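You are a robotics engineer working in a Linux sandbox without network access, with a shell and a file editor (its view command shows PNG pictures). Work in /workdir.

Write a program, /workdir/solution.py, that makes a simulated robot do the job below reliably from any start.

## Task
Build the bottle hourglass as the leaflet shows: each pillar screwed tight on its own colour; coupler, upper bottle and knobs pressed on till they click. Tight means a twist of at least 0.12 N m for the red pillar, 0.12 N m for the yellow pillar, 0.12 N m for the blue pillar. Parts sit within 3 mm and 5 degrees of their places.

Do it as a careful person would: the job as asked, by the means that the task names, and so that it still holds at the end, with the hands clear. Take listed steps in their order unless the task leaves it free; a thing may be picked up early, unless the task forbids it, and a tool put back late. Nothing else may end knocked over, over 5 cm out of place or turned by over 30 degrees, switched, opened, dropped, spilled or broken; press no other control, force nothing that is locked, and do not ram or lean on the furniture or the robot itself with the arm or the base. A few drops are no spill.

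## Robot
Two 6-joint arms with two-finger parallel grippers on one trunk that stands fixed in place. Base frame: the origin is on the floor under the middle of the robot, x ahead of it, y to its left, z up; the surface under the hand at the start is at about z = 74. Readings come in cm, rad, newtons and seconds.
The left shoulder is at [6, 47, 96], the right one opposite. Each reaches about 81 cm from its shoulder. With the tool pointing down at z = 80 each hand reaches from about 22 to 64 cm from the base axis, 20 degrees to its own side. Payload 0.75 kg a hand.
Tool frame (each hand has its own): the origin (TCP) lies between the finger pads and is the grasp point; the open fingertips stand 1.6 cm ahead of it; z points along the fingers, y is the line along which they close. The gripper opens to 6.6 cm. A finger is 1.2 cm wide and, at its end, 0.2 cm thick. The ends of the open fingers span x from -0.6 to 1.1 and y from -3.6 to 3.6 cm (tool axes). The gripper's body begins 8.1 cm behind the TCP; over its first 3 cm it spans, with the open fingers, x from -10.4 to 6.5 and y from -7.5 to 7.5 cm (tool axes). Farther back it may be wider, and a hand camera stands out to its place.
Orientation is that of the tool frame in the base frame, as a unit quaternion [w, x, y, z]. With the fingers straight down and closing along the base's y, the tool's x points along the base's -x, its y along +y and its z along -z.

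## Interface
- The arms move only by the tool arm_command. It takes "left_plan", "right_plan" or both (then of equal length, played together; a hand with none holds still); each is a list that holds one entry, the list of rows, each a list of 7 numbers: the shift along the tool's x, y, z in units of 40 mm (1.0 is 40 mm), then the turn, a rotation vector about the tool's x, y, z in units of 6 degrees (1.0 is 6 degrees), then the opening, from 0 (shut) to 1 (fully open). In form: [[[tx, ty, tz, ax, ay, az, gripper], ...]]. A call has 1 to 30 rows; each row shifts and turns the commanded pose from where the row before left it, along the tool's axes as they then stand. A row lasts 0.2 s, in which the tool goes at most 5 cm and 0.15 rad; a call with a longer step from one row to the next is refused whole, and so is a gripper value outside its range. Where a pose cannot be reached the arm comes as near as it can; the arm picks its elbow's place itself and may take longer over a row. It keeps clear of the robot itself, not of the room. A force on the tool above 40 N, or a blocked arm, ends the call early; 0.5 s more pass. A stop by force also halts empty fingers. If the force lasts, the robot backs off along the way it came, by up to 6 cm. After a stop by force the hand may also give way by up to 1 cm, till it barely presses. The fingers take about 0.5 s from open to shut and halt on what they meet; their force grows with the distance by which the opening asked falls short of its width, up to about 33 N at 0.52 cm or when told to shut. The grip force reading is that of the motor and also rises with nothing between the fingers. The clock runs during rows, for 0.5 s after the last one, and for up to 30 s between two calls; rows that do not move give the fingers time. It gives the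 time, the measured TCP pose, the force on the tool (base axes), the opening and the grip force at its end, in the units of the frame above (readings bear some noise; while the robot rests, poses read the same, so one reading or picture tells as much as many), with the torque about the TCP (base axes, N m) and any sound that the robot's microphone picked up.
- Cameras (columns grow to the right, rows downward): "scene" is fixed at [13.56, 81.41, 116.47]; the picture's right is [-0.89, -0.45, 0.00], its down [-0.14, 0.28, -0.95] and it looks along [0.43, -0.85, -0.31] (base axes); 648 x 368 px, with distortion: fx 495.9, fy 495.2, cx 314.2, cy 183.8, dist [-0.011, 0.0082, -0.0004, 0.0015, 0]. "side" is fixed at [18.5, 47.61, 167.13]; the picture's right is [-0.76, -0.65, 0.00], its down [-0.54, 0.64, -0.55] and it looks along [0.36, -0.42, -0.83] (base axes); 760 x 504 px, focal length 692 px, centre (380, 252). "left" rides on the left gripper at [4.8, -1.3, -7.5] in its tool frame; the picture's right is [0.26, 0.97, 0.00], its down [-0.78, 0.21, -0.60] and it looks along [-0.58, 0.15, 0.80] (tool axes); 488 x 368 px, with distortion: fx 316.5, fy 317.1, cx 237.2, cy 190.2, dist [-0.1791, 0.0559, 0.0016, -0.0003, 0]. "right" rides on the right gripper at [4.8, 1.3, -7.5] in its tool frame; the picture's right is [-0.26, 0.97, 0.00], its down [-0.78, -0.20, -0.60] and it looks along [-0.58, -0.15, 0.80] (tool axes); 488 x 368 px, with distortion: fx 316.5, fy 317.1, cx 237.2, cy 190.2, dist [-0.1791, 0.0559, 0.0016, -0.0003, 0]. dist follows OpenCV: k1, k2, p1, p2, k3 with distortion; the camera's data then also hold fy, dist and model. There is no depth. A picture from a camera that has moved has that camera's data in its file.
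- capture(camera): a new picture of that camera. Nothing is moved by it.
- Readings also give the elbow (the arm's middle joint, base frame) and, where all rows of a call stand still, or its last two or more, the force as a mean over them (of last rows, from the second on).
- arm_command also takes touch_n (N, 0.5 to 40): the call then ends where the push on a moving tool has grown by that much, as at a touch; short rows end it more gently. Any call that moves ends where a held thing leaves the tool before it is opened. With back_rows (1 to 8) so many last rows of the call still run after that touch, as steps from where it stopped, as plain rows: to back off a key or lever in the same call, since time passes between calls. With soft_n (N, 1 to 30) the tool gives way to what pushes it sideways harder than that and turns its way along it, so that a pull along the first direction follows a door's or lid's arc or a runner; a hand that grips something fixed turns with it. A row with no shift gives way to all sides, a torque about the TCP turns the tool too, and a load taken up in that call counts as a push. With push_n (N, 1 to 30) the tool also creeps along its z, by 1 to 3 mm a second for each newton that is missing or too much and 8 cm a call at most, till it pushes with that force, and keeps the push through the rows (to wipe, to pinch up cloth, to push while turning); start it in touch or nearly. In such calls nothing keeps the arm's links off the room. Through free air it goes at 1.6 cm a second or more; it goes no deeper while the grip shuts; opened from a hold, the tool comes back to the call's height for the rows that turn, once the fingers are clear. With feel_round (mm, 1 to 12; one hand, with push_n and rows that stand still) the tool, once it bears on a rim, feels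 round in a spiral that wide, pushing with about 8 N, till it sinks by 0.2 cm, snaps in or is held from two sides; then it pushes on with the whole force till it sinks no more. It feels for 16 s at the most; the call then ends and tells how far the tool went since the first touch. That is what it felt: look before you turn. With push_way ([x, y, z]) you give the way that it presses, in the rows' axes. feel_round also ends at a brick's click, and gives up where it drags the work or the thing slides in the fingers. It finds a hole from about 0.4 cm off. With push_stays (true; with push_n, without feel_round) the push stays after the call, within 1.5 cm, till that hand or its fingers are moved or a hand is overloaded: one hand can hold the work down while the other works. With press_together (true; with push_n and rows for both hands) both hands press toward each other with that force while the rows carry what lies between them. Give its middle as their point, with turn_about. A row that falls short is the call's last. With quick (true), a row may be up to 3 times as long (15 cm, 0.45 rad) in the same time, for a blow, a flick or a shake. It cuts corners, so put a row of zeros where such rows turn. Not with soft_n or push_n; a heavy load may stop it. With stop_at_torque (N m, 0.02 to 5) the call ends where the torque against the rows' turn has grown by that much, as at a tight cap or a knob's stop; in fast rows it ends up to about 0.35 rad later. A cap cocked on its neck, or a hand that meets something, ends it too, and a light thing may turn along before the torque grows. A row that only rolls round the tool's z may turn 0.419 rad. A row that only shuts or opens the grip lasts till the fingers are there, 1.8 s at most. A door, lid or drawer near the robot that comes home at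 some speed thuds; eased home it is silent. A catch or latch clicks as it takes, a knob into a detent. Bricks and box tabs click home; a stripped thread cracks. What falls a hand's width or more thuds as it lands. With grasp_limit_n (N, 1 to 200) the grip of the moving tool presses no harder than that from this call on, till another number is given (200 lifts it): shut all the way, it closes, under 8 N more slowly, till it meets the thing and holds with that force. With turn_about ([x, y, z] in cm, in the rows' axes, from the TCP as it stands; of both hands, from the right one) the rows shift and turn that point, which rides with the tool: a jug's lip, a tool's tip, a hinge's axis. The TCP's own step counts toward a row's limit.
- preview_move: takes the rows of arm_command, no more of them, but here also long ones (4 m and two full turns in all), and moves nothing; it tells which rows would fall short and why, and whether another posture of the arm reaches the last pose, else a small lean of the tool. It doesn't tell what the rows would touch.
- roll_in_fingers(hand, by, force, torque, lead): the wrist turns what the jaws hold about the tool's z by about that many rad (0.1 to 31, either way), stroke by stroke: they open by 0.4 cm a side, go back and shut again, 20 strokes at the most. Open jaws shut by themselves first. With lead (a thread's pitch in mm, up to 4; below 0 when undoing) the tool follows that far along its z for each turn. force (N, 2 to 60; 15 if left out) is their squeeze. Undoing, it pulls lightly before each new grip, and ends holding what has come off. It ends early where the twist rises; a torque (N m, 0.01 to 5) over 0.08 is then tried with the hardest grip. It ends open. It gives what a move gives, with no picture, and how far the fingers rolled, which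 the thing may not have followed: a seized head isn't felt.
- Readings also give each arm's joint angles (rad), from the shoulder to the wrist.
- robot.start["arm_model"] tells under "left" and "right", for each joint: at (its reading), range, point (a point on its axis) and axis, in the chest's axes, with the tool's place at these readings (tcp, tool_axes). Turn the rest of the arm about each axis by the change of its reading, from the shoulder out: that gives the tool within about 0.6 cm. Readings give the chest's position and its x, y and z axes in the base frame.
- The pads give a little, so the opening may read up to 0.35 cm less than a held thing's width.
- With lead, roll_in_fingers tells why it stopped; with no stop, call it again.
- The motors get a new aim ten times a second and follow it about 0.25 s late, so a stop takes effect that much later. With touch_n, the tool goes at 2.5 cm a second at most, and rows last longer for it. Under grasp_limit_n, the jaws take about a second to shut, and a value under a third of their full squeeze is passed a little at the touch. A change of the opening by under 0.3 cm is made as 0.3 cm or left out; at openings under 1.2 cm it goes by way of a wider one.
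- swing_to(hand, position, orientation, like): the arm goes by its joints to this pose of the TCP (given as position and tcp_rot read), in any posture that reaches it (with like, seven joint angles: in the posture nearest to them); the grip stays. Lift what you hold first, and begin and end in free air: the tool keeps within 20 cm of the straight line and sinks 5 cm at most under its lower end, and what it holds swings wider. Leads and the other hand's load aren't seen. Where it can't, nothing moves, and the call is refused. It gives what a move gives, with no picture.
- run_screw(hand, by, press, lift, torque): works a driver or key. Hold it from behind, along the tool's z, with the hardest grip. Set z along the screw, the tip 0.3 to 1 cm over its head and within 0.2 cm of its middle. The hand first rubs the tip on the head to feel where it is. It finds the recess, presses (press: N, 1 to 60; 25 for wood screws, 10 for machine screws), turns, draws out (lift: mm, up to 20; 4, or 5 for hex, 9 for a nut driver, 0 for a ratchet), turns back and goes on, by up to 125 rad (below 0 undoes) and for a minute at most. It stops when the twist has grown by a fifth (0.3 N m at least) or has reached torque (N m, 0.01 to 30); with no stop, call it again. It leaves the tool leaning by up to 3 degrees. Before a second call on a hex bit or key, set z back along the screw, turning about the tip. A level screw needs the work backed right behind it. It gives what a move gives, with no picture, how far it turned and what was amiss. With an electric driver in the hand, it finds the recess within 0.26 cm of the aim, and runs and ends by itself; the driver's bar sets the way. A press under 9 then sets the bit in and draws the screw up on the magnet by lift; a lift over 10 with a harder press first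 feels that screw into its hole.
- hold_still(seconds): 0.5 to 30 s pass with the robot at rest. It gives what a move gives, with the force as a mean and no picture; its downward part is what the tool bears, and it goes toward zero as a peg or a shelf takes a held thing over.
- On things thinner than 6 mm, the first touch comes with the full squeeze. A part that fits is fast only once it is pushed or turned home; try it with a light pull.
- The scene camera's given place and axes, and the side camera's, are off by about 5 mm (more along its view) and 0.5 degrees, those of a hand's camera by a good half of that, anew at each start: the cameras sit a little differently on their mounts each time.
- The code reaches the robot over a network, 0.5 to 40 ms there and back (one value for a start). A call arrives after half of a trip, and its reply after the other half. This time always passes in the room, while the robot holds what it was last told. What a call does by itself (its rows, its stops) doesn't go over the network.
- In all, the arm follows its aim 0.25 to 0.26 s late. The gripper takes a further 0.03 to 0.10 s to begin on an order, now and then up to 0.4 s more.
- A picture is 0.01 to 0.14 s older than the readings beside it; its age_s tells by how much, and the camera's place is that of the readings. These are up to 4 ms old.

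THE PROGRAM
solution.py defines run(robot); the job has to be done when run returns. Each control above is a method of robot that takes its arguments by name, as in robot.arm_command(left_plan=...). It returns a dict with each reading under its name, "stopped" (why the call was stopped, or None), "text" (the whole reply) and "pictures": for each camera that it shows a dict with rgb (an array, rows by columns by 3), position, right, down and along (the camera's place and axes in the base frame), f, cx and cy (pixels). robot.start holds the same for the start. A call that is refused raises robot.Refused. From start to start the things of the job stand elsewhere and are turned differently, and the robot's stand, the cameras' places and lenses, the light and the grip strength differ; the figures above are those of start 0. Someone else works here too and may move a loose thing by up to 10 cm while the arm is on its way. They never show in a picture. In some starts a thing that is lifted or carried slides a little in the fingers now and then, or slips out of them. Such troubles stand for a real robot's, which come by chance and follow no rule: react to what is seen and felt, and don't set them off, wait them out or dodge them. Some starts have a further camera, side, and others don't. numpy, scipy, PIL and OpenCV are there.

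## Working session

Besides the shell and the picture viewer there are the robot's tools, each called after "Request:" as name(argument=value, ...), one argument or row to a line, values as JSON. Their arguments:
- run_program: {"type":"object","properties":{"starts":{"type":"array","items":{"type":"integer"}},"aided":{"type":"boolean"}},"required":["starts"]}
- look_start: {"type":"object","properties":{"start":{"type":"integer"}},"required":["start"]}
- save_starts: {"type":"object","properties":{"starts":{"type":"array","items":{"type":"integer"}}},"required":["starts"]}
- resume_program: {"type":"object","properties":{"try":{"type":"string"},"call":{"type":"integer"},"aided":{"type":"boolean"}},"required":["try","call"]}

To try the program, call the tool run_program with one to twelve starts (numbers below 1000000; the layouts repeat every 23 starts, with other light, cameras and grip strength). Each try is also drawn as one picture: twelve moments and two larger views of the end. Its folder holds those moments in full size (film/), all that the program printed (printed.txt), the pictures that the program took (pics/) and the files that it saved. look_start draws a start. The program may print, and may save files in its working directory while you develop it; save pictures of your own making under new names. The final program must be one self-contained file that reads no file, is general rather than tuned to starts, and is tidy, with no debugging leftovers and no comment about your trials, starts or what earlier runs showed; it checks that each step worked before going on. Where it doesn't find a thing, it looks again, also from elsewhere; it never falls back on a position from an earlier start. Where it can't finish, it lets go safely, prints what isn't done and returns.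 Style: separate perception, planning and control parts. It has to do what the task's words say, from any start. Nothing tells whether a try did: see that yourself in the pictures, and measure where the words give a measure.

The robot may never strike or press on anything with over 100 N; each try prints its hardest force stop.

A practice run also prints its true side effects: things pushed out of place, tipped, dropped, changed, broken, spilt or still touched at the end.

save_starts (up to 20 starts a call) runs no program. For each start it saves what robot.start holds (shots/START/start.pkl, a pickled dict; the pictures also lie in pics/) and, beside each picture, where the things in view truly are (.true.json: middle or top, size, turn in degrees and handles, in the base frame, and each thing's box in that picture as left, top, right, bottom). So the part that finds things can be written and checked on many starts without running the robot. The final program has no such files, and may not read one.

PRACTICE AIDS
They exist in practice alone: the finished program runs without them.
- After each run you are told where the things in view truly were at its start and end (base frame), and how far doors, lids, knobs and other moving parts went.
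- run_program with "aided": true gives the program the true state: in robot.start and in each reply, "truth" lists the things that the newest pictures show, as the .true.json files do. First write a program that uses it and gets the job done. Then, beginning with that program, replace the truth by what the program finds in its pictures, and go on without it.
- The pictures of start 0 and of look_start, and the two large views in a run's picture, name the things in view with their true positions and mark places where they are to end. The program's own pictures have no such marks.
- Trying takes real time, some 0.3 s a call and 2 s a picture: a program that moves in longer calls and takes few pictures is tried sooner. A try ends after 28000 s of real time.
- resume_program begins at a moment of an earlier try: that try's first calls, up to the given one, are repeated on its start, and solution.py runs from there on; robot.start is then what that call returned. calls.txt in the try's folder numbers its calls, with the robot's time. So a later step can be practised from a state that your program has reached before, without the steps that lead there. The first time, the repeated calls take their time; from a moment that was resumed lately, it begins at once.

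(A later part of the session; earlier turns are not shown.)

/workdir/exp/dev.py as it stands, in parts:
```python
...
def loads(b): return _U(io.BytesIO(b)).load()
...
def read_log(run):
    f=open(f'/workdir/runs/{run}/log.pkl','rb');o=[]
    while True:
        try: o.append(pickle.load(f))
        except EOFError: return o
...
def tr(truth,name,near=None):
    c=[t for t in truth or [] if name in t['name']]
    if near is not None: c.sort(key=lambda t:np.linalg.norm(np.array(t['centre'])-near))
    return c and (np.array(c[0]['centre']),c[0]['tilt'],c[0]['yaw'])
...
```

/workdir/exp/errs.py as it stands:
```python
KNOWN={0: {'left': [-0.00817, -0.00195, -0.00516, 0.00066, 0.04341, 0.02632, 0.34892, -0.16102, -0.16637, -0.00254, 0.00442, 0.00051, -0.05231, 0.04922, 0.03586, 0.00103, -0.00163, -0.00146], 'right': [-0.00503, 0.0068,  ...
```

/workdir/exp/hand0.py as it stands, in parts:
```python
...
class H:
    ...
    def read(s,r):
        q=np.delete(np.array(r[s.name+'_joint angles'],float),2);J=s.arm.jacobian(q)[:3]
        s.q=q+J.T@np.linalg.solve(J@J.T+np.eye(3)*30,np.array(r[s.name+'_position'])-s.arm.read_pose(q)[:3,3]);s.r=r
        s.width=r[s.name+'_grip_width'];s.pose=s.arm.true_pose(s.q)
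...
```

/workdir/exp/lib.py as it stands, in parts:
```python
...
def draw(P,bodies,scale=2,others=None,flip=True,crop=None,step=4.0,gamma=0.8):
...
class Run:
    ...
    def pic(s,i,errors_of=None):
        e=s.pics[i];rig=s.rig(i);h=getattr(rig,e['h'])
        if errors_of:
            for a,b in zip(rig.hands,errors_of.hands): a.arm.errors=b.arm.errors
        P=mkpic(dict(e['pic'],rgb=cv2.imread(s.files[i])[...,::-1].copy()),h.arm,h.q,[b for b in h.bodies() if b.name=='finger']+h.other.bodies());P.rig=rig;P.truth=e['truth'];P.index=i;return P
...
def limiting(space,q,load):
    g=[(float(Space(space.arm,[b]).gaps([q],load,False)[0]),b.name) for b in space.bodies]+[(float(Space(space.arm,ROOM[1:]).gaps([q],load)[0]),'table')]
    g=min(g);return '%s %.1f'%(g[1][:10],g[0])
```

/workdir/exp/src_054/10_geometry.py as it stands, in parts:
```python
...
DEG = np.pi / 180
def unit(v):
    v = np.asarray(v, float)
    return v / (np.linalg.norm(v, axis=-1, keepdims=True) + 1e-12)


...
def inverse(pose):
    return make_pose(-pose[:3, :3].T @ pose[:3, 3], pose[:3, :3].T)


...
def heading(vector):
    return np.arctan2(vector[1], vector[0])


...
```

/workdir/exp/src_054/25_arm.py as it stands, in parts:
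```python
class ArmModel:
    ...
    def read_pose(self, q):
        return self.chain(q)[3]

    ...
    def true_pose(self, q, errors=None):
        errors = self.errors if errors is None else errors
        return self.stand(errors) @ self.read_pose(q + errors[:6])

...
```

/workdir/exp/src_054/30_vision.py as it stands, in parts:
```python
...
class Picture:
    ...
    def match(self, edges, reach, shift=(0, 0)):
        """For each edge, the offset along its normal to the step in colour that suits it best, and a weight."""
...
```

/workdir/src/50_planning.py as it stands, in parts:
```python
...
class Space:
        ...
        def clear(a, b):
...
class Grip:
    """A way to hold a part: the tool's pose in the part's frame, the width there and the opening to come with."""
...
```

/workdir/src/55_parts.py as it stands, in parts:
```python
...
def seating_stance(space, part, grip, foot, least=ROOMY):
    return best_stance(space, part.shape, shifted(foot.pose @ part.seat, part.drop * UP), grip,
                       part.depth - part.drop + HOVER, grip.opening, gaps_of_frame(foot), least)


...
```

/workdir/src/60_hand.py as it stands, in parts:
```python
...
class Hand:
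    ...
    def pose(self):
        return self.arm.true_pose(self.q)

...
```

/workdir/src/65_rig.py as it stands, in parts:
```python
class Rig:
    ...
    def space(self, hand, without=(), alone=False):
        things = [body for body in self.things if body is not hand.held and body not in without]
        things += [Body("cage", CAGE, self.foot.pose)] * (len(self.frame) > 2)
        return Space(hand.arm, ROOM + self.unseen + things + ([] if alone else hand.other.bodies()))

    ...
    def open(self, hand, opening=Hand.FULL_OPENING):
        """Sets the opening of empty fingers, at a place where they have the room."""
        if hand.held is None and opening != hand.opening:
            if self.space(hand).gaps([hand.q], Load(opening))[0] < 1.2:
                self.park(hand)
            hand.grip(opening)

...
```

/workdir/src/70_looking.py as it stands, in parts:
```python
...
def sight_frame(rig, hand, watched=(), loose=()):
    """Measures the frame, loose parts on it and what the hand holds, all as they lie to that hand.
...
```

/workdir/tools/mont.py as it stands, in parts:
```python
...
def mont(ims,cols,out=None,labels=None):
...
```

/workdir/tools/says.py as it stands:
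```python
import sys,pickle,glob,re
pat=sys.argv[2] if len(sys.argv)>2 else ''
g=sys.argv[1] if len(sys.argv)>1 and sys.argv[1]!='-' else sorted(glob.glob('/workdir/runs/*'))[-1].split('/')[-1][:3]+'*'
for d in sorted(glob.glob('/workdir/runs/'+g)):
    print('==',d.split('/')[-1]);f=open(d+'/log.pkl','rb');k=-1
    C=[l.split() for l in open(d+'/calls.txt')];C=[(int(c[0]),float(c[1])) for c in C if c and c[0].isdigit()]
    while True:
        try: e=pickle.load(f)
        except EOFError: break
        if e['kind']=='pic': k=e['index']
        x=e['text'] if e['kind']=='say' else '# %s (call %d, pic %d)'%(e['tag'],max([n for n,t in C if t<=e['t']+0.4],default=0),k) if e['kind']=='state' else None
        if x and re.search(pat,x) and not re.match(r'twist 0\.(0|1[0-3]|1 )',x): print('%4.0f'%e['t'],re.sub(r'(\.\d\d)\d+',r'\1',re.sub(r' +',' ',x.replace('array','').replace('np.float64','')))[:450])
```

```bash
cd /workdir && python - <<'EOF'
exec(open('/workdir/exp/lib.py').read())
for run,t0,t1 in (('055_start101',156,172),('055_start107',150,163),('055_start103',0,0),('055_start106',0,0)):
    R=Run(run);print(run)
    if not t1:
        t1=[e['t'] for e in R.log if e['kind']=='say' and e['text'].startswith('enter')][0]+.1;t0=t1-14
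    rig=[loads(e['rig']) for e in R.pics if e['t']<t1][-1];h=rig.left;hold=h.hold
    for e in R.log:
        if 'r' in e and e['h']=='left' and t0<e['r']['t']<t1:
            print(round(e['r']['t'],1),e['kind'],'goal',(h.arm.true_pose(e['goal'])@hold)[:3,3],'miss',(e['pose']@hold-h.arm.true_pose(e['goal'])@hold)[:3,3],'dq',(1000*(e['q']-e['goal'])).round(0),'lag',(1000*(e['q']-e['qc'])).round(0),'q',e['q'][3:5])
EOF
```

```text
055_start101
157.2 swing goal [64.31 26.13 78.81] miss [ 0.74 -2.13  6.28] dq [   0. -102.  -28.   12.   87.  -17.] lag [0. 0. 0. 0. 0. 0.] q [ 0.84 -0.27]
158.9 swing goal [65.01 23.98 84.94] miss [-31.39 -21.04  -7.22] dq [ 567. -102.  488. -913. -246.  732.] lag [0. 0. 0. 0. 0. 0.] q [-0.09 -0.52]
160.9 rows goal [33.86  2.97 77.87] miss [ 0.94 -1.41 -1.19] dq [  -1.   63. -105.   -8.   88.    8.] lag [ 4.  7. 15. -3.  4.  1.] q [-0.08 -0.42]
169.5 rows goal [34.89  1.51 76.65] miss [-0.12 -0.05  0.12] dq [-15.  -3.   1. -98.  -2.  81.] lag [ 3. 33. -1. -8. 11.  3.] q [-0.18 -0.43]
171.0 rows goal [34.77  1.47 76.77] miss [ 0.21 -0.13 -0.56] dq [  23.   22.   17.  140.  -68. -114.] lag [-6. -1. -1. -5.  9.  4.] q [-0.04 -0.49]
055_start107
151.5 swing goal [68.71 20.32 79.7 ] miss [-37.91  -8.75  -0.99] dq [ 581. -461. 1062.  -36. -614.   59.] lag [0. 0. 0. 0. 0. 0.] q [ 0.08 -1.02]
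153.2 rows goal [30.7  11.55 78.75] miss [ 0.41 -0.75 -2.01] dq [ -8.  69. -60. -20.  39.  11.] lag [ 3. -1. 18. -5. 13. -3.] q [ 0.06 -0.98]
160.9 rows goal [31.22 10.71 76.77] miss [-0.09  0.07 -0.03] dq [-21.  13.  16. -56. -51.  21.] lag [ 4.  1.  1. -2. 13. -3.] q [ 0.   -1.04]
162.0 rows goal [31.12 10.78 76.74] miss [ 0.61 -0.31 -0.51] dq [ 26.  28. -25.  80.  -3. -33.] lag [-6. -0. 11.  1. -1.  2.] q [ 0.08 -1.04]
055_start103
159.6 rows goal [36.77  7.71 77.92] miss [ 1.09 -1.13 -1.33] dq [-13.  65. -85. -17.  55.   8.] lag [  2.   7.  22. -14.  -3.   8.] q [ 0.11 -0.52]
171.1 rows goal [38.04  6.48 76.65] miss [-0.13  0.14  0.13] dq [ 14.  -8.  -9.  86.  30. -66.] lag [ -7.  28.  19. -17.   4.  15.] q [ 0.19 -0.49]
173.0 rows goal [37.9   6.61 76.78] miss [ 0.09 -0.44 -0.58] dq [ -9.  29.  17. -96. -79.  80.] lag [ 11.   3.  -5.  15.   1. -15.] q [ 0.1  -0.57]
055_start106
154.1 swing goal [62.64 23.91 83.78] miss [-25.69 -18.39  -5.82] dq [ 527.  -77.  432. -185. -365.  141.] lag [0. 0. 0. 0. 0. 0.] q [-0.05 -0.56]
156.0 rows goal [37.1   5.62 78.  ] miss [ 0.64 -1.22 -1.27] dq [  -3.   57. -100.  -36.  101.   47.] lag [-1.  5. 17.  2.  3.  1.] q [-0.09 -0.46]
166.0 rows goal [37.85  4.26 76.75] miss [ 0.06  0.1  -0.02] dq [-19.   1.   7. -89. -20.  65.] lag [ 4.  6.  2.  2.  8. -5.] q [-0.18 -0.48]
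167.1 rows goal [37.91  4.36 76.73] miss [ 0.38 -0.17 -0.54] dq [  20.   26.   12.  131.  -65. -108.] lag [-7.  1. -4. -2.  9.  3.] q [-0.05 -0.54]
```

```bash
cd /workdir && python - <<'EOF'
exec(open('/workdir/exp/lib.py').read())
import re
for s in (101,102,103,106,107):
    R=Run('055_start%d'%s);print('==',s);line='';
    for e in R.log:
        if e['kind']!='say': continue
        t=re.sub(r'(\.\d\d)\d+',r'\1',re.sub(r' +',' ',e['text']))
        if t.startswith('took'): print(line);line='%4.0f '%e['t']+re.sub(' on the| pillar','',t[5:])
        elif t.startswith('enter'): line+=' E'+t[t.rindex('['):]
        elif t.startswith('stir'): line+='s'
        elif t.startswith('press'): line+=' P'+t[5:t.index(']')+1]+t[-5:].strip()
        elif t.startswith('seated'): line+=' S'+t[t.index('[')-5:]
        elif t.startswith('RETRY'): line+=' !!'+t[6:40]
        elif t.startswith('find_in'): line+=' FIF'
    print(line)
EOF
```

```text
== 101

 151 red 1.2 1.3 25 0.92 E[ 0.21 -0.08 -0.02] E[ 0.11 -0.07 -0.04]s E[-0.04 0.06 -0.04]s E[ 0.16 0.06 -0.04]s E[-0.09 -0.02 -0.05]s E[-0.15 0.03 -0.05]s E[ 0.1 -0.09 -0.06]s !!the red pillar does not go onto it E[-0.03 0.04 -0.4 ] P 2.0 [ 0.08 -0.02 0.04]1.22 S0.75 [-0.05 -0. 0.08] 2.04
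 342 yellow 1.22 1.3 15 0.99 E[ 0.06 0.05 -0.42] P 2.0 [0.1 0.13 0.04]1.22 S0.80 [ 0.08 -0.01 0.07] 0.54 !!the fingers missed the knurl !!the foot is no longer where it was
 565 blue 1.19 1.3 25 0.98 E[-0.03 0.07 -0.41] P 2.0 [-0.06 0.04 0.02]1.22 S0.81 [-0.04 -0. 0.05] 0.17
 706 lower cup 0.33 0.4 27 0.84 E[-0.07 0.08 -0.24]s P 2.0 [-0.06 -0.07 0.03]0.32 S0.62 [ 0.07 -0. -0.07] 0.66
 764 sand bottle 1.73 1.7 10 0.95 E[-0.02 -0.14 -0.69] P 2.0 [-0.08 -0.1 0.03]1.73 S0.84 [-0.04 -0.07 0.01] 0.30
 817 coupler 2.62 2.6 27 0.74 E[ 0.36 -0.06 -0.02] E[ 0.31 -0.09 -0.04] E[ 0.19 -0.14 -0.05] E[ 0.33 -0.01 0.02] E[0.13 0. 0.04]s E[-0.11 -0.12 -0.05]s P 20 [ 0.23 -0.2 0.05]snap FIF FIF S0.61 [ 0.24 0.09 -0.07] 0.73
 910 empty bottle 4.23 4.2 40 0.91 E[-0.15 0.08 -0.7 ] P 20 [ 0. -0.11 -0.09]snap S0.74 [ 0.11 -0.08 -0.05] 0.72
 973 upper cup 1.24 1.2 60 0.72 E[ 0.01 0. -0.51] P 2.0 [-0.05 -0.05 0.02]1.26 S0.72 [ 0.04 -0.01 -0.1 ] 0.97
1024 yoke 2.17 2.1 65 0.94 E[ 0.09 -0.02 -0.2 ]s P 2.0 [ 0.04 0.04 -0.02]2.17 S0.84 [ 0.03 -0.01 -0.08] 0.38
1077 collar red 1.88 1.8 70 0.37 E[ 0.07 -0.04 -0.57] P 2.0 [ 0.01 0.03 -0.16]1.88 S0.66 [ 0.08 -0.01 -0.02] 0.41
1118 collar yellow 1.84 1.8 80 0.41 E[ 0. 0.07 -0.71] P 2.0 [-0.02 0.02 -0.08]1.84 S0.65 [ 0.01 0.01 -0.11] 2.38
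1165 collar blue 0.0 1.8 80 0.26 !!the fingers missed the collar on t
1188 collar blue 1.88 1.8 80 0.28 E[ 0.01 -0.12 -0.2 ]s E[ 0.02 -0.09 -0.22]s P 8.0 [ 0.02 -0.01 0.51]1.86 S0.64 [-0. -0.02 -0.06] 1.94
1245 knob red 2.06 2.0 75 0.90 E[ 0.08 -0.06 -0.44] P 17 [0.06 0.01 0.08]snap S0.86 [0.01 0.01 0.06] 0.68
1302 knob yellow 2.02 2.0 75 0.64 E[-0.01 0.01 -0.56] P 17 [-0.03 0.08 0.02]snap S0.77 [-0.08 -0.01 0.12] 0.74
1360 knob blue 2.07 2.0 75 0.96 E[ 0.1 -0.05 -0.15]s P 11 [-0.04 0.05 0.08]snap S0.74 [-0. -0.02 0.09] 0.34
== 102

 156 red 1.22 1.3 25 0.99 E[-0.08 0.1 -0.47] P 2.0 [-0.09 -0.06 -0.02]1.22 S0.76 [ 0.06 -0.21 0.03] 1.85
 315 yellow 1.11 1.3 15 0.98 E[-0.03 -0.06 -0.39] P 2.0 [0.12 0.04 0.03]1.09 S0.78 [ 0.03 -0.19 0.04] 2.53
 463 blue 1.22 1.3 25 0.99 E[-0.05 0.06 -0.42] P 2.0 [0.1 0.06 0.01]1.22 S0.72 [ 0.02 -0.12 0.03] 0.29
 605 lower cup 0.34 0.4 32 0.99 E[-0.05 -0.11 -0.48] P 2.0 [-0.01 -0.03 -0.02]0.29 S0.67 [ 0.05 -0.01 -0.12] 1.50
 659 sand bottle 1.72 1.7 10 0.99 E[ 0.03 0.03 -0.56] P 2.0 [ 0.12 -0.03 0.05]1.72 S0.84 [-0.1 -0.1 -0.01] 0.26
 713 coupler 2.62 2.6 27 0.77 E[ 0.02 0.01 -0.35] P 14 [-0.02 -0.13 -0.07]snap S0.76 [-0.11 -0.05 -0.02] 0.65
 769 empty bottle 4.26 4.2 60 0.96 E[ 0.04 0.02 -0.49] P 20 [-0.05 -0.11 0.03]snap S0.75 [-0.04 0.01 -0.03] 1.43
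 837 upper cup 1.26 1.2 70 0.81 E[ 0. -0.05 -0.4 ] P 5.0 [-0.05 0.05 -0.03]1.26 S0.81 [ 0.06 0.04 -0.06] 0.25
 889 yoke 2.12 2.1 55 0.91 E[ 0.04 0.06 -0.33] P 2.0 [-0. 0.05 -0. ]2.12 S0.87 [ 0.02 0.05 -0.07] 0.14
 938 collar red 1.89 1.8 70 0.27 E[ 0.03 -0.01 -0.65] P 2.0 [-0.04 0.08 -0.3 ]1.89 S0.64 [ 0.04 0.04 -0.05] 1.69
 983 collar yellow 1.89 1.8 70 0.30 E[-0.01 0.01 -0.36] P 2.0 [-0. 0.04 -0.43]1.89 S0.71 [ 0. 0.14 -0.03] 0.88
1033 collar blue 1.87 1.8 70 0.34 E[-0.03 0.05 -0.52] P 2.0 [-0.06 0.08 -0.2 ]1.87 S0.60 [-0.01 0.05 -0.12] 1.15
1090 knob red 2.02 2.0 75 0.42 E[-0.08 0.04 -0.38] P 17 [ 0.02 0.11 -0.45]snap S0.69 [0.06 0.04 0.05] 0.83
1149 knob yellow 2.04 2.0 75 0.78 E[-0.18 -0.23 0.16] E[ 0.05 0.02 -0.54] P 17 [-0.13 0.11 -0.53]snap S0.83 [0.03 0.07 0.09] 1.51
1207 knob blue 1.99 2.0 75 0.92 E[ 0.11 -0.16 -0.14]s P 17 [-0.13 0.15 -0.41]snap S0.79 [0.06 0. 0.1 ] 1.81
== 103

 153 red 1.22 1.3 25 0.97 E[ 0.11 -0.36 -0.03] E[-0. -0.05 -0.05]s E[-0.07 0.04 -0.08]s E[ 0.1 0.05 -0.11]s E[ 0.05 0.29 -0.14] E[ 0.01 -0.18 -0.13] E[-0.1 -0.07 -0.15]s !!the red pillar does not go onto it E[-0.01 0.07 -0.44] P 2.0 [0.06 0.11 0.03]1.22 S0.77 [-0.02 0.23 0.01] 1.32
 340 yellow 1.15 1.3 15 0.98 E[ 0.03 0.05 -0.44] P 2.0 [ 0.06 -0.05 0. ]1.12 S0.81 [0.05 0.13 0.01] 0.44
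 476 blue 1.22 1.3 25 0.98 E[-0.03 -0.01 -0.43] P 2.0 [-0.01 0.04 0.05]1.22 S0.81 [-0.02 0.1 0.04] 0.35
 626 lower cup 0.32 0.4 32 0.97 FIF !!the lower cup cannot be seated as  !!the lower cup is not to be seen !!the lower cup is not to be seen !!the lower cup is not to be seen !!the lower cup is not to be seen !!the lower cup is not to be seen
== 106

 150 red 1.22 1.3 25 0.98 E[ 0.35 -0.11 -0.03] E[ 0.14 0. -0.04]s E[-0.03 0.06 -0.05]s E[ 0.07 -0.03 -0.07]s E[-0.12 0.13 -0.07]s E[-0.17 -0.06 -0.1 ]s E[-0.03 -0.06 -0.14]s !!the red pillar does not go onto it E[ 0.15 -0.29 -0.01] E[-0.05 0.12 -0.38] P 2.0 [0.17 0.12 0.05]1.22 S0.76 [-0.06 0.21 0.01] 1.30
 337 yellow 1.18 1.3 15 0.98 E[ 0.34 -0.25 -0.02] E[ 0.03 0.03 -0.05]s E[ 0.08 0.03 -0.06]s E[-0.06 0.18 -0.38] P 2.0 [-0.06 0.1 -0.03]1.12 S0.77 [-0.04 0.14 0.02] 0.57
 484 blue 1.25 1.3 35 0.90 !!there is no free way for the left  !!there is no free way for the left  !!there is no free way for the left  !!there is no free way for the left  !!there is no free way for the left  !!there is no free way for the left 
== 107

 148 red 1.15 1.3 15 0.98 E[ 0.42 -0.18 -0.06] E[ 0.08 -0.06 -0.07]s E[-0.06 0.02 -0.11]s E[ 0.1 -0.08 -0.14]s E[-0.17 0.05 -0.14]s E[-0.24 0.06 -0.18]s E[ 0.1 -0.04 -0.25]s !!the red pillar does not go onto it E[-0.06 0.06 -0.45] P 2.0 [-0.03 0.06 0. ]1.02 S0.82 [0.25 0.09 0.03] 1.93
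 332 yellow 1.25 1.3 35 0.93 E[ 0.15 0.02 -0.01]s E[ 0.08 0.03 -0.06]s E[ 0.05 -0.02 -0.06]s E[ 0.02 -0.05 -0.11]s E[ 0. 0.2 -0.1]s E[-0.1 0.05 -0.16]s E[ 0.04 -0.19 -0.17]s !!the yellow pillar does not go onto E[ 0.08 0.04 -0.36] P 2.0 [-0.02 0.01 0.07]1.25 S0.79 [-0.01 0.01 0.02] 0.08
 508 blue 1.23 1.3 25 0.91 E[ 0.03 -0.06 -0.4 ] P 2.0 [ 0.07 -0.03 0.06]1.23 S0.82 [0.14 0.03 0.01] 0.19
 681 lower cup 0.45 0.4 29 0.88 FIF !!the right arm was stopped in row 2 FIF FIF E[ 0.07 0.1 -0.31] P 2.0 [ 0.17 -0.09 -0.03]0.42 S0.67 [ 0.18 -0.09 -0.1 ] 1.28
 751 sand bottle 1.65 1.7 10 0.94 E[-0.02 -0.06 -0.64] P 2.0 [0.08 0.1 0.13]1.65 S0.84 [-0.01 -0.09 -0.01] 0.47
 800 coupler 2.65 2.6 27 0.74 E[-0.07 0.12 -0.26] P 14 [-0.08 -0.21 -0.04]snap S0.72 [-0. -0.06 -0.01] 0.61
 857 empty bottle 4.15 4.2 60 0.99 E[-0.01 0.08 -0.52] P 17 [-0.13 -0.11 -0.04]snap S0.79 [-0.01 -0.06 -0.04] 1.00 !!the upper cup is no longer where i
 943 upper cup 1.27 1.2 70 0.81 E[ 0.01 -0. -0.55] P 2.0 [-0.04 -0.06 -0.09]1.27 S0.79 [-0.05 0.11 -0.1 ] 1.01
 993 yoke 2.2 2.1 65 0.95 E[ 0.06 -0.04 -0.11]s P 2.0 [ 0.04 0. -0. ]2.17 S0.85 [ 0.02 0.05 -0.06] 0.16
1043 collar red 1.85 1.8 60 0.21 E[ 0.01 0.02 -0.56] P 2.0 [-0.03 0.05 -0.32]1.85 S0.65 [ 0.07 0.04 -0.07] 0.51
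1089 collar yellow 1.85 1.8 70 0.21 E[ 0.01 -0.08 -0.26] P 2.0 [-0.03 0.04 -0.28]1.85 S0.56 [ 0.08 0.06 -0.03] 1.11
1137 collar blue 1.85 1.8 70 0.19 E[ 0.01 -0.07 -0.25]s P 2.0 [ 0.02 0.03 -0.14]1.85 S0.69 [-0.02 -0.06 -0.02] 1.23
1188 knob red 2.02 2.0 75 0.66 E[-0.06 0.02 -0.55] P 20 [-0.08 0.13 -0.59]snap S0.71 [0.2 0.04 0.19] 0.68
1259 knob yellow 1.95 2.0 75 0.79 E[-0. -0.01 -0.63] P 17 [-0.04 0.07 0.06]snap S0.75 [0.03 0.05 0.04] 0.59
1317 knob blue 2.08 2.0 75 0.84 E[-0.01 -0.01 -0.44] P 29 [-0.13 0.19 -1.21]1.9 S0.71 [0.01 0.08 0.27] 0.41 S0.72 [-0.04 0.01 0.23] 0.96 !!the knob on the blue pillar does n
1380 knob blue 2.08 2.0 75 0.75 E[-0.02 0.09 -0.06]s P 29 [-0.07 0.21 -0.83]1.9 S0.76 [-0.02 -0.01 0.15] 1.04 !!the knob on the blue pillar does n
1433 knob blue 2.0 2.0 75 0.74 E[ 0.04 0.06 -0.53] P 14 [-0.03 0.05 0.13]snap S0.84 [-0.04 -0.02 0.04] 1.14
```

```bash
cd /workdir && python - <<'EOF'
exec(open('/workdir/exp/lib.py').read())
import re
R=Run('055_start101')
for e in R.log:
    if e['kind']=='say' and 366<e['t']<500 and not re.match(r'twist 0\.0',e['text']): print('%4.0f'%e['t'],re.sub(r'(\.\d\d)\d+',r'\1',e['text'])[:110])
    if e['kind']=='pic' and 366<e['t']<560: print('%4.0f'%e['t'],'pic',e['index'],e['h'],tr(e['truth'],'foot'),tr(e['truth'],'yellow'))
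EOF
```

```text
 368 pic 75 right (array([32.2,  6.7, 75.1]), 0, -155.0) (array([35.4, 11.3, 87.1]), 0, -116.0)
 368 pic 76 left (array([32.2,  6.7, 75.1]), 0, -155.0) (array([35.4, 11.3, 87.1]), 0, -116.0)
 368 sight [(593, 0.83), (460, 0.8)]
 368 seated yellow pillar 0.80 [ 0.08 -0.01  0.07] 0.54
 376 pic 77 right (array([32.2,  6.7, 75.1]), 0, -155.0) (array([35.4, 11.3, 87.1]), 0, -116.0)
 376 sight [(445, 0.84)]
 380 holder [-1.5 -4.4 18.4] [ 1.55 -1.47  2.83]
 387 pic 78 left (array([32.2,  6.7, 75.1]), 0, -155.0) (array([35.4, 11.3, 87.1]), 0, -116.0)
 389 pic 79 left (array([32.2,  6.7, 75.1]), 0, -155.0) (array([35.4, 11.3, 87.1]), 0, -116.0)
 395 twist 0.13 2.04 [-0.04  0.19  0.09] -0.00
 397 twist 0.1 2.04 [-0.03  0.2   0.1 ] -0.00
 398 twist 0.13 2.04 [-0.11  0.23  0.08] -0.00
 400 twist 0.11 2.04 [-0.2   0.13  0.06] -0.00
 401 twist 0.13 2.04 [-0.31  0.17  0.05] -0.01
 403 twist 0.12 2.04 [-0.25  0.28  0.03] -0.00
 412 twist 0.12 1.99 [-0.2  -0.21  0.01] -0.00
 414 twist 0.11 1.99 [-0.13 -0.1   0.  ] -0.00
 415 twist 0.12 1.98 [0.08 0.15 0.03] -0.01
 416 twist 0.13 1.98 [0.37 0.39 0.02] -0.01
 417 twist 0.1 1.96 [ 0.67  0.46 -0.01] -0.00
 418 twist 0.12 1.96 [ 0.89  0.39 -0.02] -0.00
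 432 twist 0.12 2.02 [-0.1   0.53  0.11] -0.00
 434 twist 0.11 2.02 [0.21 0.68 0.09] -0.00
 447 twist 0.15 1.78 [-0.13 -0.15  0.07] -0.00
 448 twist 0.17 1.76 [0.18 0.07 0.08] -0.01
 451 twist 0.1 1.57 [1.18 0.99 0.1 ] -0.00
 459 RETRY the fingers missed the knurl
 465 pic 80 right (array([33.1,  9.4, 75.1]), 0, -146.0) (array([35.6, 14.4, 86.8]), 0, -109.0)
 465 sight [(436, 0.32)]
 475 pic 81 right (array([33.1,  9.4, 75.1]), 0, -146.0) (array([35.6, 14.4, 86.8]), 0, -109.0)
 478 pic 82 right (array([33.1,  9.4, 75.1]), 0, -146.0) (array([35.6, 14.4, 86.8]), 0, -109.0)
 478 RETRY the foot is no longer where it was
 485 pic 83 right (array([33.1,  9.4, 75.1]), 0, -146.0) (array([35.6, 14.4, 86.8]), 0, -109.0)
 485 sight [(382, 0.74)]
 489 holder [-0.7 -3.2 17.2] [ 1.3  -1.76  2.84]
 492 pic 84 left (array([33.1,  9.4, 75.1]), 0, -146.0) (array([35.6, 14.4, 86.8]), 0, -109.0)
 494 pic 85 left (array([33.1,  9.4, 75.1]), 0, -146.0) (array([35.6, 14.4, 86.8]), 0, -109.0)
 542 pic 86 left (array([33.3,  9.4, 75.1]), 0, -148.0) (array([35.9, 14.3, 86.8]), 0, -124.0)
 542 pic 87 right (array([33.3,  9.4, 75.1]), 0, -148.0) (array([35.9, 14.3, 86.8]), 0, -124.0)
 551 pic 88 left (array([33.3,  9.4, 75.1]), 0, -148.0) (array([35.9, 14.3, 86.8]), 0, -124.0)
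 553 pic 89 left (array([33.3,  9.4, 75.1]), 0, -148.0) (array([35.9, 14.3, 86.8]), 0, -124.0)
 560 pic 90 left (array([33.3,  9.4, 75.1]), 0, -148.0) (array([35.9, 14.3, 86.8]), 0, -124.0)
```

```bash
cd /workdir && python tools/says.py '055_start103' '' | awk '$1>615 && $1<720' | cut -c1-150; python tools/says.py '055_start107' '' | awk '$1>675 && $1<720' | cut -c1-150; python - <<'EOF'
exec(open('/workdir/exp/lib.py').read())
for r,a,b in (('055_start103',620,700),('055_start107',678,716)):
  R=Run(r)
  for e in R.log:
    if e['kind']=='pic' and a<e['t']<b: print('%4.0f'%e['t'],'pic',e['index'],e['h'],[(t['centre'],t['tilt']) for t in e['truth'] if 'cup' in t['name'] and t['tilt']<120])
EOF
```

```text
 626 took lower cup 0.32 0.4 32 0.97
 629 SETBACK the right arm refused a move: it found no way there; nothing moved
 635 find_in_fingers 0.46
 635 sight [(32, 0.75), (318, 0.51)]
 635 bring [-0.32 -0.04 0.31 -0.26 -0.09 -0. ]
 639 SETBACK the right arm refused a move: it found no way there; nothing moved
 649 RETRY the lower cup cannot be seated as it is held
 681 took lower cup 0.45 0.4 29 0.88
 686 SETBACK the right arm refused a move: it found no way there; nothing moved
 690 find_in_fingers 0.46
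 690 sight [(56, 0.67), (317, 0.44)]
 690 bring [ 0.08 -0.06 -0.12 -0.03 0.02 -0. ]
 697 SETBACK the right arm was stopped in row 27 (right hand): the force on the tool passed its limit at 40 N (the readings are from after the stop); 
 697 RETRY the right arm was stopped in row 27 (right hand): the force on the tool passed its limit at 40 N (the readings are from after the stop); th
 704 find_in_fingers 0.45
 704 sight [(161, 0.35), (316, 0.44)]
 711 find_in_fingers 0.45
 711 sight [(107, 0.74), (318, 0.47)]
 711 bring [ 0.05 0.42 0.12 -0.08 0.05 0. ]
 621 pic 101 right [([45.8, -17.4, 75.8], 3)]
 635 pic 102 right [([32.8, 4.0, 99.5], 7)]
 653 pic 103 right [([32.2, -10.8, 75.3], 23)]
 655 pic 104 right [([32.2, -10.8, 75.3], 23)]
 658 pic 105 right [([32.2, -10.8, 75.3], 23)]
 659 pic 106 right [([32.2, -10.8, 75.3], 23)]
 660 pic 107 right [([32.2, -10.8, 75.3], 23)]
 661 pic 108 right [([32.2, -10.8, 75.3], 23)]
 663 pic 109 right [([32.2, -10.8, 75.3], 23)]
 665 pic 110 right [([32.2, -10.8, 75.3], 23)]
 667 pic 111 right [([32.2, -10.8, 75.3], 23)]
 669 pic 112 right [([32.2, -10.8, 75.3], 23)]
 670 pic 113 right [([32.2, -10.8, 75.3], 23)]
 671 pic 114 right [([32.2, -10.8, 75.3], 23)]
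 672 pic 115 right [([32.2, -10.8, 75.3], 23)]
 673 pic 116 right [([32.2, -10.8, 75.3], 23)]
 674 pic 117 right [([32.2, -10.8, 75.3], 23)]
 675 pic 118 right [([32.2, -10.8, 75.3], 23)]
 676 pic 119 right [([32.2, -10.8, 75.3], 23)]
 678 pic 120 right [([32.2, -10.8, 75.3], 23)]
 678 pic 121 right [([32.2, -10.8, 75.3], 23)]
 680 pic 122 right [([32.2, -10.8, 75.3], 23)]
 682 pic 123 right [([32.2, -10.8, 75.3], 23)]
 684 pic 124 right [([32.2, -10.8, 75.3], 23)]
 687 pic 125 right [([32.2, -10.8, 75.3], 23)]
 688 pic 126 right [([32.2, -10.8, 75.3], 23)]
 689 pic 127 right [([32.2, -10.8, 75.3], 23)]
 690 pic 128 right [([32.2, -10.8, 75.3], 23)]
 692 pic 129 right [([32.2, -10.8, 75.3], 23)]
 694 pic 130 right [([32.2, -10.8, 75.3], 23)]
 695 pic 131 right [([32.2, -10.8, 75.3], 23)]
 696 pic 132 right [([32.2, -10.8, 75.3], 23)]
 697 pic 133 right [([32.2, -10.8, 75.3], 23)]
 698 pic 134 right [([32.2, -10.8, 75.3], 23)]
 700 pic 135 right [([32.2, -10.8, 75.3], 23)]
 690 pic 106 right [([32.5, 5.4, 100.3], 7)]
 704 pic 107 right [([37.4, -7.6, 78.0], 6)]
 708 pic 108 left [([36.0, -7.2, 77.7], 5)]
 710 pic 109 left [([36.0, -7.2, 77.7], 5)]
 711 pic 110 right [([35.8, -6.8, 77.7], 4)]
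```

```bash
cd /workdir && python - <<'EOF'
exec(open('/workdir/exp/lib.py').read())
ims=[]
for r,i in (('055_start103',102),('055_start107',106),('055_start107',110)):
    R=Run(r);P=R.pic(i);ims.append(draw(P,P.rig.things,1.3))
R=Run('055_start103');P=R.pic(103);ims.append(draw(P,P.rig.things,1.3))
mont(ims,2,'v/a.png')
for r,a,b in (('055_start103',624,650),('055_start107',680,705)):
    R=Run(r);print(r)
    for e in R.log:
        if 'r' in e and a<e['r']['t']<b and e['h']=='right': print(round(e['r']['t'],1),e['kind'],e['q'],e['pose'][:3,3])
        if e['kind']=='say' and a<e['t']<b: print('   ',e['text'][:70])
EOF
grep -i refus runs/055_start107/calls.txt | cut -c1-300 | head
```

```text
055_start103
624.2 rows [ 0.53  0.63  2.14 -0.31 -0.61  0.09] [ 47.52 -19.34  77.7 ]
625.5 rows [ 0.53  0.63  2.14 -0.31 -0.61  0.1 ] [ 47.49 -19.34  77.68]
    took lower cup 0.32 0.4 32 0.9713547071406974
627.3 rows [ 0.51  0.5   2.23 -0.36 -0.58  0.13] [ 46.04 -20.7   80.91]
    SETBACK the right arm refused a move: it found no way there; nothing m
629.4 swing [ 0.51  0.5   2.24 -0.36 -0.58  0.13] [ 46.01 -20.74  80.93]
633.4 rows [ 0.75  0.28  1.24  1.    1.28 -1.54] [ 32.11  -1.2  115.72]
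634.2 swing [ 0.75  0.28  1.23  1.    1.28 -1.54] [ 32.05  -1.22 115.79]
635.3 swing [ 0.79  0.57  1.18  1.01  1.16 -1.55] [ 35.36   4.23 102.31]
    find_in_fingers 0.4608132556167882
    sight [(32, 0.75), (318, 0.51)]
    bring [-0.32 -0.04  0.31 -0.26 -0.09 -0.  ]
638.8 swing [ 0.66 -0.    1.85  1.    1.1  -1.54] [ 29.27 -10.2  106.61]
    SETBACK the right arm refused a move: it found no way there; nothing m
638.8 swing [ 0.66 -0.    1.85  1.    1.1  -1.54] [ 29.27 -10.2  106.61]
641.7 rows [ 1.02  0.35  2.31  0.85 -0.32 -0.59] [ 32.26 -13.81  80.68]
642.5 swing [ 1.02  0.35  2.32  0.87 -0.32 -0.6 ] [ 32.23 -13.97  80.56]
644.6 rows [ 1.    0.48  2.25  0.65 -0.37 -0.4 ] [ 33.85 -12.87  77.71]
645.6 rows [ 1.    0.49  2.25  0.65 -0.37 -0.39] [ 33.85 -12.9   77.38]
646.5 rows [ 1.    0.49  2.25  0.66 -0.37 -0.39] [ 33.85 -12.89  77.38]
647.8 rows [ 1.    0.49  2.25  0.65 -0.37 -0.38] [ 33.83 -12.81  77.41]
649.0 rows [ 1.    0.41  2.26  0.75 -0.32 -0.5 ] [ 33.74 -12.89  79.68]
    RETRY the lower cup cannot be seated as it is held
055_start107
680.8 rows [ 0.36  0.75  1.86 -0.23 -0.48  0.24] [ 57.91 -22.44  77.59]
    took lower cup 0.45 0.4 29 0.8894372599966079
682.3 rows [ 0.35  0.63  1.96 -0.26 -0.47  0.25] [ 56.21 -23.38  80.82]
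685.7 swing [ 0.34  0.15  1.82 -0.24  0.14  0.25] [ 58.39 -27.07 103.69]
    SETBACK the right arm refused a move: it found no way there; nothing m
685.7 swing [ 0.34  0.15  1.82 -0.24  0.14  0.25] [ 58.39 -27.07 103.69]
689.1 rows [ 0.98  0.24  1.73 -2.3  -0.13  2.37] [ 34.64   3.87 102.44]
689.8 swing [ 0.98  0.25  1.73 -2.27 -0.13  2.34] [ 34.58   3.98 102.33]
    find_in_fingers 0.4633440578169026
    sight [(56, 0.67), (317, 0.44)]
    bring [ 0.08 -0.06 -0.12 -0.03  0.02 -0.  ]
    SETBACK the right arm was stopped in row 27 (right hand): the force on
697.2 rows [ 0.98  0.51  1.82 -0.3  -0.33  0.38] [35.57  5.31 90.4 ]
    RETRY the right arm was stopped in row 27 (right hand): the force on t
700.7 rows [ 0.96  0.24  1.74 -1.47 -0.1   1.57] [ 35.6    4.11 104.28]
702.7 swing [ 0.7   0.04  1.99 -0.74 -0.04  0.53] [ 44.5  -10.89 104.35]
704.0 swing [ 0.69  0.59  2.13 -0.54 -0.63  0.33] [38.59 -8.64 79.84]
    find_in_fingers 0.4550066132792782
    sight [(161, 0.35), (316, 0.44)]
```

View /workdir/v/a.png

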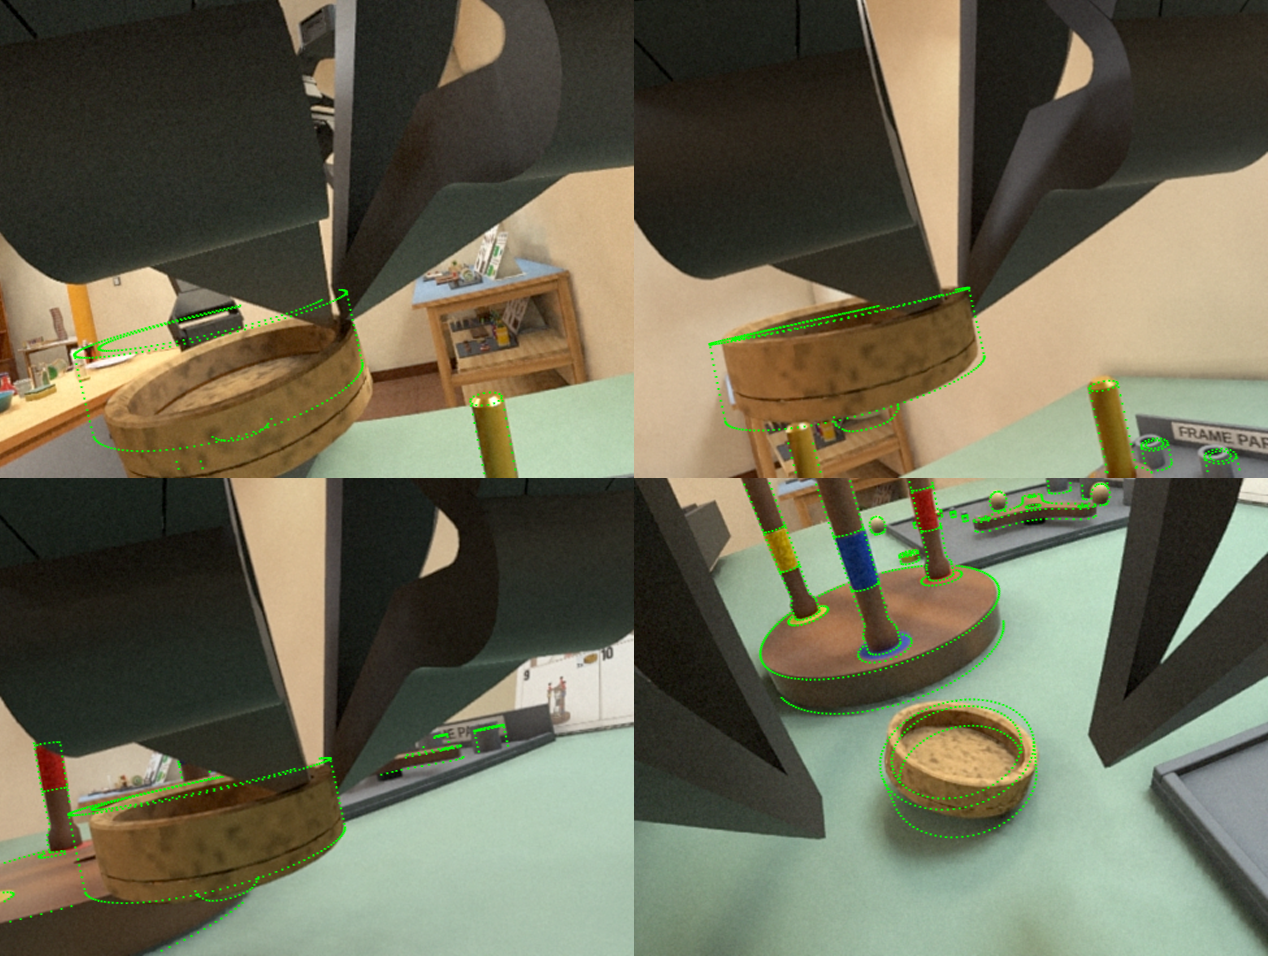

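```bash
cd /workdir && python - <<'EOF'
exec(open('/workdir/exp/lib.py').read())
rows=[]
for d in sorted(glob.glob('runs/0[45][0-9]_*')):
    try: L=read_log(os.path.basename(d))
    except Exception: continue
    rig=None;last={};held={};ref=None
    for k,e in enumerate(L):
        if 'rig' in e:
            raw=e['rig']
        if e['kind']=='say' and e['text'].startswith('took'): held['name']=e['text'][5:].split(' 0.')[0].split(' 1.')[0].split(' 2.')[0].split(' 4.')[0]
        if e['kind']=='say' and e['text'].startswith('seated'): held.clear()
        if 'r' in e:
            h=e['h'];refused=k>0 and L[k-1]['kind']=='say' and 'refused' in L[k-1]['text']
            if e['kind']=='swing' and h in last:
                q1=e['q'] if not refused else next((x['qc'] for x in L[k+1:k+3] if 'r' in x),None)
                if q1 is not None and np.abs(q1-last[h]).max()>0.1:
                    if rig is None: rig=loads([x for x in L if 'rig' in x][0]['rig'])
                    arm=getattr(rig,h).arm;P=[arm.read_pose(q) for q in np.linspace(last[h],q1,25)]
                    up=P[0][2,:3];tilt=max(np.arccos(np.clip(p[2,:3]@up,-1,1)) for p in P);end=np.arccos(np.clip(P[-1][2,:3]@up,-1,1))
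                    w=e['r'][h+'_grip_width'];hold=held.get('name') if e['r'][h+'_gripper_force']>5 and w>0.1 else None
                    if hold or refused: rows.append((str(hold),refused,round(tilt/DEG),round(end/DEG),d[5:],last[h].round(1),q1.round(1)))
            last[h]=e['q']
import collections
by=collections.defaultdict(list)
for r in rows: by[r[0][:9],r[1]].append((r[2],r[3]))
for k in sorted(by): print(k,sorted(by[k])[::-1][:14])
EOF
```

```text
('None', True) [(61, 61), (31, 5), (31, 4), (30, 5), (28, 16), (18, 18)]
('blue pill', False) [(31, 31), (29, 29), (4, 4), (3, 3), (2, 2), (1, 1), (1, 1), (0, 0)]
('blue pill', True) [(34, 34), (33, 33)]
('collar on', False) [(14, 5), (11, 6), (10, 4), (4, 2), (2, 2), (1, 1), (1, 1), (1, 1), (1, 1), (1, 1), (0, 0), (0, 0), (0, 0), (0, 0)]
('coupler', False) [(7, 7), (4, 3), (2, 2), (1, 1)]
('coupler', True) [(51, 9), (20, 2)]
('empty bot', False) [(23, 23), (22, 22), (5, 2), (2, 2), (2, 2), (1, 1)]
('knob on t', False) [(16, 6), (13, 5), (7, 4), (4, 4), (3, 2), (2, 2), (2, 2), (1, 1), (1, 1), (1, 1), (1, 1), (1, 1), (1, 1), (1, 1)]
('lower cup', False) [(22, 17), (18, 18), (18, 18), (16, 16), (14, 9), (10, 10), (6, 6), (5, 5), (4, 4)]
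('lower cup', True) [(18, 13), (16, 12), (9, 7)]
('red pilla', False) [(8, 8), (8, 8), (5, 5), (4, 4), (2, 2), (1, 1), (1, 1), (1, 1), (1, 1), (0, 0), (0, 0), (0, 0)]
('sand bott', False) [(12, 3), (2, 0), (1, 1), (0, 0)]
('upper cup', False) [(19, 1), (18, 6), (2, 2), (1, 1), (1, 1), (1, 1)]
('yellow pi', False) [(12, 12), (12, 12), (2, 2), (2, 1), (1, 1), (1, 1), (1, 1), (1, 1), (0, 0)]
('yoke', False) [(26, 14), (10, 10), (8, 8), (6, 6), (6, 4), (3, 3), (2, 2)]
```

```bash
cd /workdir && python - <<'EOF'
exec(open('/workdir/exp/lib.py').read())
rows=[]
for d in sorted(glob.glob('runs/0[45][0-9]_*')):
    try: L=read_log(os.path.basename(d))
    except Exception: continue
    rig=None;last={}
    for k,e in enumerate(L):
        if 'r' in e:
            h=e['h'];refused=k>0 and L[k-1]['kind']=='say' and 'refused' in L[k-1]['text']
            if e['kind']=='swing' and h in last:
                q1=e['q'] if not refused else next((x['qc'] for x in L[k+1:k+3] if 'r' in x),None)
                if q1 is not None and np.abs(q1-last[h]).max()>0.1:
                    if rig is None: rig=loads([x for x in L if 'rig' in x][0]['rig'])
                    arm=getattr(rig,h).arm;P=[arm.read_pose(q) for q in np.linspace(last[h],q1,25)];X=np.array([p[:3,3] for p in P])
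                    u=unit(X[-1]-X[0]);dev=np.linalg.norm(np.cross(X-X[0],u),axis=1).max();sink=min(X[0,2],X[-1,2])-X[:,2].min()
                    hold=e['r'][h+'_gripper_force']>5 and e['r'][h+'_grip_width']>0.1
                    rows.append((refused,hold,dev,sink,last[h][4]*q1[4]<0,np.abs(q1-last[h]).max()))
                    if refused: print(d[5:],round(e['r']['t']),h[0],hold,last[h],q1,'dev %.0f sink %.1f'%(dev,sink),X[0].round(),X[-1].round(),L[k-1]['text'][38:90])
            last[h]=e['q']
A=np.array(rows,float)
for hold in (0,1):
  for cross in (0,1): m=(A[:,1]==hold)&(A[:,4]==cross);print('hold',hold,'cross',cross,'n',m.sum(),'refused',A[m,0].sum(),'max dev ok',A[m&(A[:,0]==0),2].max())
EOF
```

```text
043_start0 570 r True [ 0.    0.54  2.13 -0.63 -0.52  0.31] [ 0.17  0.46  2.03 -0.21 -0.07 -0.16] dev 1 sink 0.0 [ 55. -41.  80.] [ 55. -38.  81.] it found no way there; nothing moved
045_start0 578 r True [ 0.2   0.1   2.   -0.19 -0.19 -0.01] [ 0.2  0.1  2.  -0.2  0.9  0. ] dev 3 sink 0.0 [ 58. -36. 103.] [ 44. -43.  91.] it found no way there; nothing moved
046_start0 567 r True [ 0.04  0.55  2.12 -0.47 -0.49  0.23] [ 0.69  0.19  1.71  0.97  1.3  -1.46] dev 6 sink 0.0 [ 56. -41.  80.] [ 28.  -8. 103.] it found no way there; nothing moved
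047_start0 678 r True [ 1.46  0.13  2.25  1.22 -0.63 -0.78] [ 0.87  0.36  1.55 -1.91 -0.73  1.54] dev 11 sink 0.0 [22. -4. 95.] [ 33.   5. 102.] it found no way there; nothing moved
049_start0 678 r True [ 1.46  0.12  2.25  1.23 -0.62 -0.78] [ 0.87  0.36  1.56 -1.92 -0.72  1.54] dev 11 sink 0.0 [22. -4. 95.] [ 34.   4. 102.] it found no way there; nothing moved
050_start0 678 r True [ 1.46  0.13  2.24  1.24 -0.63 -0.8 ] [ 0.87  0.36  1.56 -1.92 -0.72  1.54] dev 11 sink 0.0 [22. -4. 95.] [ 33.   4. 102.] it found no way there; nothing moved
055_start102 716 r True [ 0.82  0.61  1.5  -1.3   1.09  2.03] [ 0.89  0.33  2.11 -0.87 -0.55  0.6 ] dev 7 sink 4.8 [ 55. -20.  93.] [32. -2. 91.] it found no way there; nothing moved
055_start103 480 l True [ 0.32  0.27  1.75  0.17 -0.01 -0.24] [ 1.48  0.55  0.98 -1.29  1.49  2.04] dev 10 sink 1.8 [ 62.  29. 102.] [ 30.  -3. 115.] t found no way there; nothing moved
055_start103 629 r True [ 0.51  0.5   2.23 -0.36 -0.58  0.13] [ 0.75  0.25  1.22  1.01  1.28 -1.55] dev 8 sink 0.0 [ 46. -20.  81.] [ 31.  -1. 117.] it found no way there; nothing moved
055_start103 639 r True [ 0.66 -0.    1.85  1.    1.1  -1.54] [ 1.03  0.34  2.32  0.86 -0.32 -0.59] dev 4 sink 0.0 [ 29. -10. 106.] [ 32. -13.  81.] it found no way there; nothing moved
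055_start107 510 l True [ 0.38  0.65  1.56  0.94 -0.32 -0.74] [ 0.57  0.51  0.98  1.2   1.57 -2.05] dev 10 sink 0.0 [67. 28. 90.] [ 38.   4. 115.] t found no way there; nothing moved
055_start107 686 r True [ 0.34  0.15  1.82 -0.24  0.14  0.25] [ 0.99  0.24  1.71 -2.3  -0.12  2.37] dev 5 sink 0.0 [ 58. -29. 103.] [ 37.   3. 104.] it found no way there; nothing moved
055_start107 803 r True [-0.38  0.37  1.95  1.3   1.32 -2.34] [ 0.76  0.46  1.88 -1.35 -0.7   0.97] dev 14 sink 8.9 [ 49. -44.  94.] [36. -1. 91.] it found no way there; nothing moved
hold 0 cross 0 n 1358 refused 0.0 max dev ok 20.88787028573763
hold 0 cross 1 n 115 refused 0.0 max dev ok 17.08011959972549
hold 1 cross 0 n 162 refused 4.0 max dev ok 8.816755127510287
hold 1 cross 1 n 12 refused 9.0 max dev ok 2.9038821929019782
```

```bash
cd /workdir && python - <<'EOF'
exec(open('/workdir/exp/lib.py').read())
R=Run('055_start107');rig=R.rig(106);h=rig.right;part=h.held
h.shoot=lambda:R.pic(106)
sight_frame(rig,h)
sp=rig.space(h,alone=True);print(rig.foot.pose[:3,3],heading(rig.foot.pose[:,0])/DEG)
rig0=R.rig(106);h0=rig0.right
st=seating_stance(rig0.space(h0,alone=True),h0.held,Grip(inverse(h0.hold),h0.width,1.3),rig0.foot)
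for q in st.loaded: print(q,h.arm.true_pose(q)[:3,3],limiting(sp.solid,q,h.load))
for e in R.log:
    if 'r' in e and 690<e['r']['t']<698: print(e['q'],e['qc'],e['pose'][:3,3],e['r']['right_wrist_force'],h.arm.true_pose(e['qc'])[:3,3])
EOF
```

```text
[32.91  5.69 74.05] 103.46577786521715
[ 0.98  0.77  1.8  -0.17 -0.46  0.2 ] [35.07  4.49 78.48] foot -0.1
[ 0.98  0.73  1.81 -0.18 -0.44  0.22] [35.07  4.49 79.93] foot 0.7
[ 0.98  0.71  1.83 -0.18 -0.43  0.22] [34.93  4.17 80.45] yellow pil 1.0
[ 0.98  0.69  1.85 -0.19 -0.43  0.22] [34.78  3.85 80.97] yellow pil 1.0
[ 0.98  0.66  1.86 -0.2  -0.41  0.23] [34.78  3.85 82.17] yellow pil 1.0
[ 0.98  0.62  1.86 -0.21 -0.38  0.25] [34.78  3.85 83.36] yellow pil 1.0
[ 0.98  0.59  1.86 -0.23 -0.36  0.27] [34.78  3.85 84.55] yellow pil 0.9
[ 0.98  0.56  1.87 -0.25 -0.33  0.29] [34.78  3.85 85.74] yellow pil 0.9
[ 0.98  0.54  1.87 -0.28 -0.3   0.32] [34.78  3.85 86.93] yellow pil 1.0
[ 0.98  0.51  1.86 -0.31 -0.28  0.35] [34.78  3.85 88.12] yellow pil 0.8
[ 0.98  0.48  1.86 -0.35 -0.25  0.39] [34.78  3.85 89.31] yellow pil 0.8
[ 0.98  0.45  1.86 -0.4  -0.22  0.44] [34.78  3.85 90.5 ] yellow pil 0.8
[ 0.98  0.43  1.85 -0.46 -0.19  0.51] [34.78  3.85 91.69] yellow pil 0.9
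[ 0.98  0.4   1.84 -0.54 -0.16  0.59] [34.78  3.85 92.88] yellow pil 0.9
[ 0.98  0.38  1.83 -0.65 -0.14  0.7 ] [34.78  3.85 94.07] yellow pil 1.0
[ 0.98  0.36  1.82 -0.79 -0.11  0.85] [34.78  3.85 95.26] yellow pil 1.2
[ 0.98  0.33  1.81 -0.99 -0.09  1.05] [34.78  3.85 96.45] yellow pil 1.3
[ 0.98  0.31  1.8  -1.26 -0.08  1.31] [34.78  3.85 97.64] yellow pil 1.6
[ 0.98  0.29  1.78 -1.56 -0.08  1.62] [34.78  3.85 98.83] yellow pil 1.9
[ 0.98  0.28  1.77 -1.86 -0.08  1.92] [ 34.78   3.85 100.02] yellow pil 2.0
[ 0.98  0.26  1.75 -2.11 -0.1   2.17] [ 34.78   3.85 101.21] yellow pil 2.2
[ 0.98  0.24  1.73 -2.29 -0.12  2.36] [ 34.78   3.85 102.4 ] blue pilla 3.0
[ 0.98  0.51  1.82 -0.3  -0.33  0.38] [ 0.98  0.51  1.82 -0.3  -0.33  0.38] [35.57  5.31 90.4 ] [-1.9, -3.3, 5.6] [35.57  5.31 90.4 ]
```

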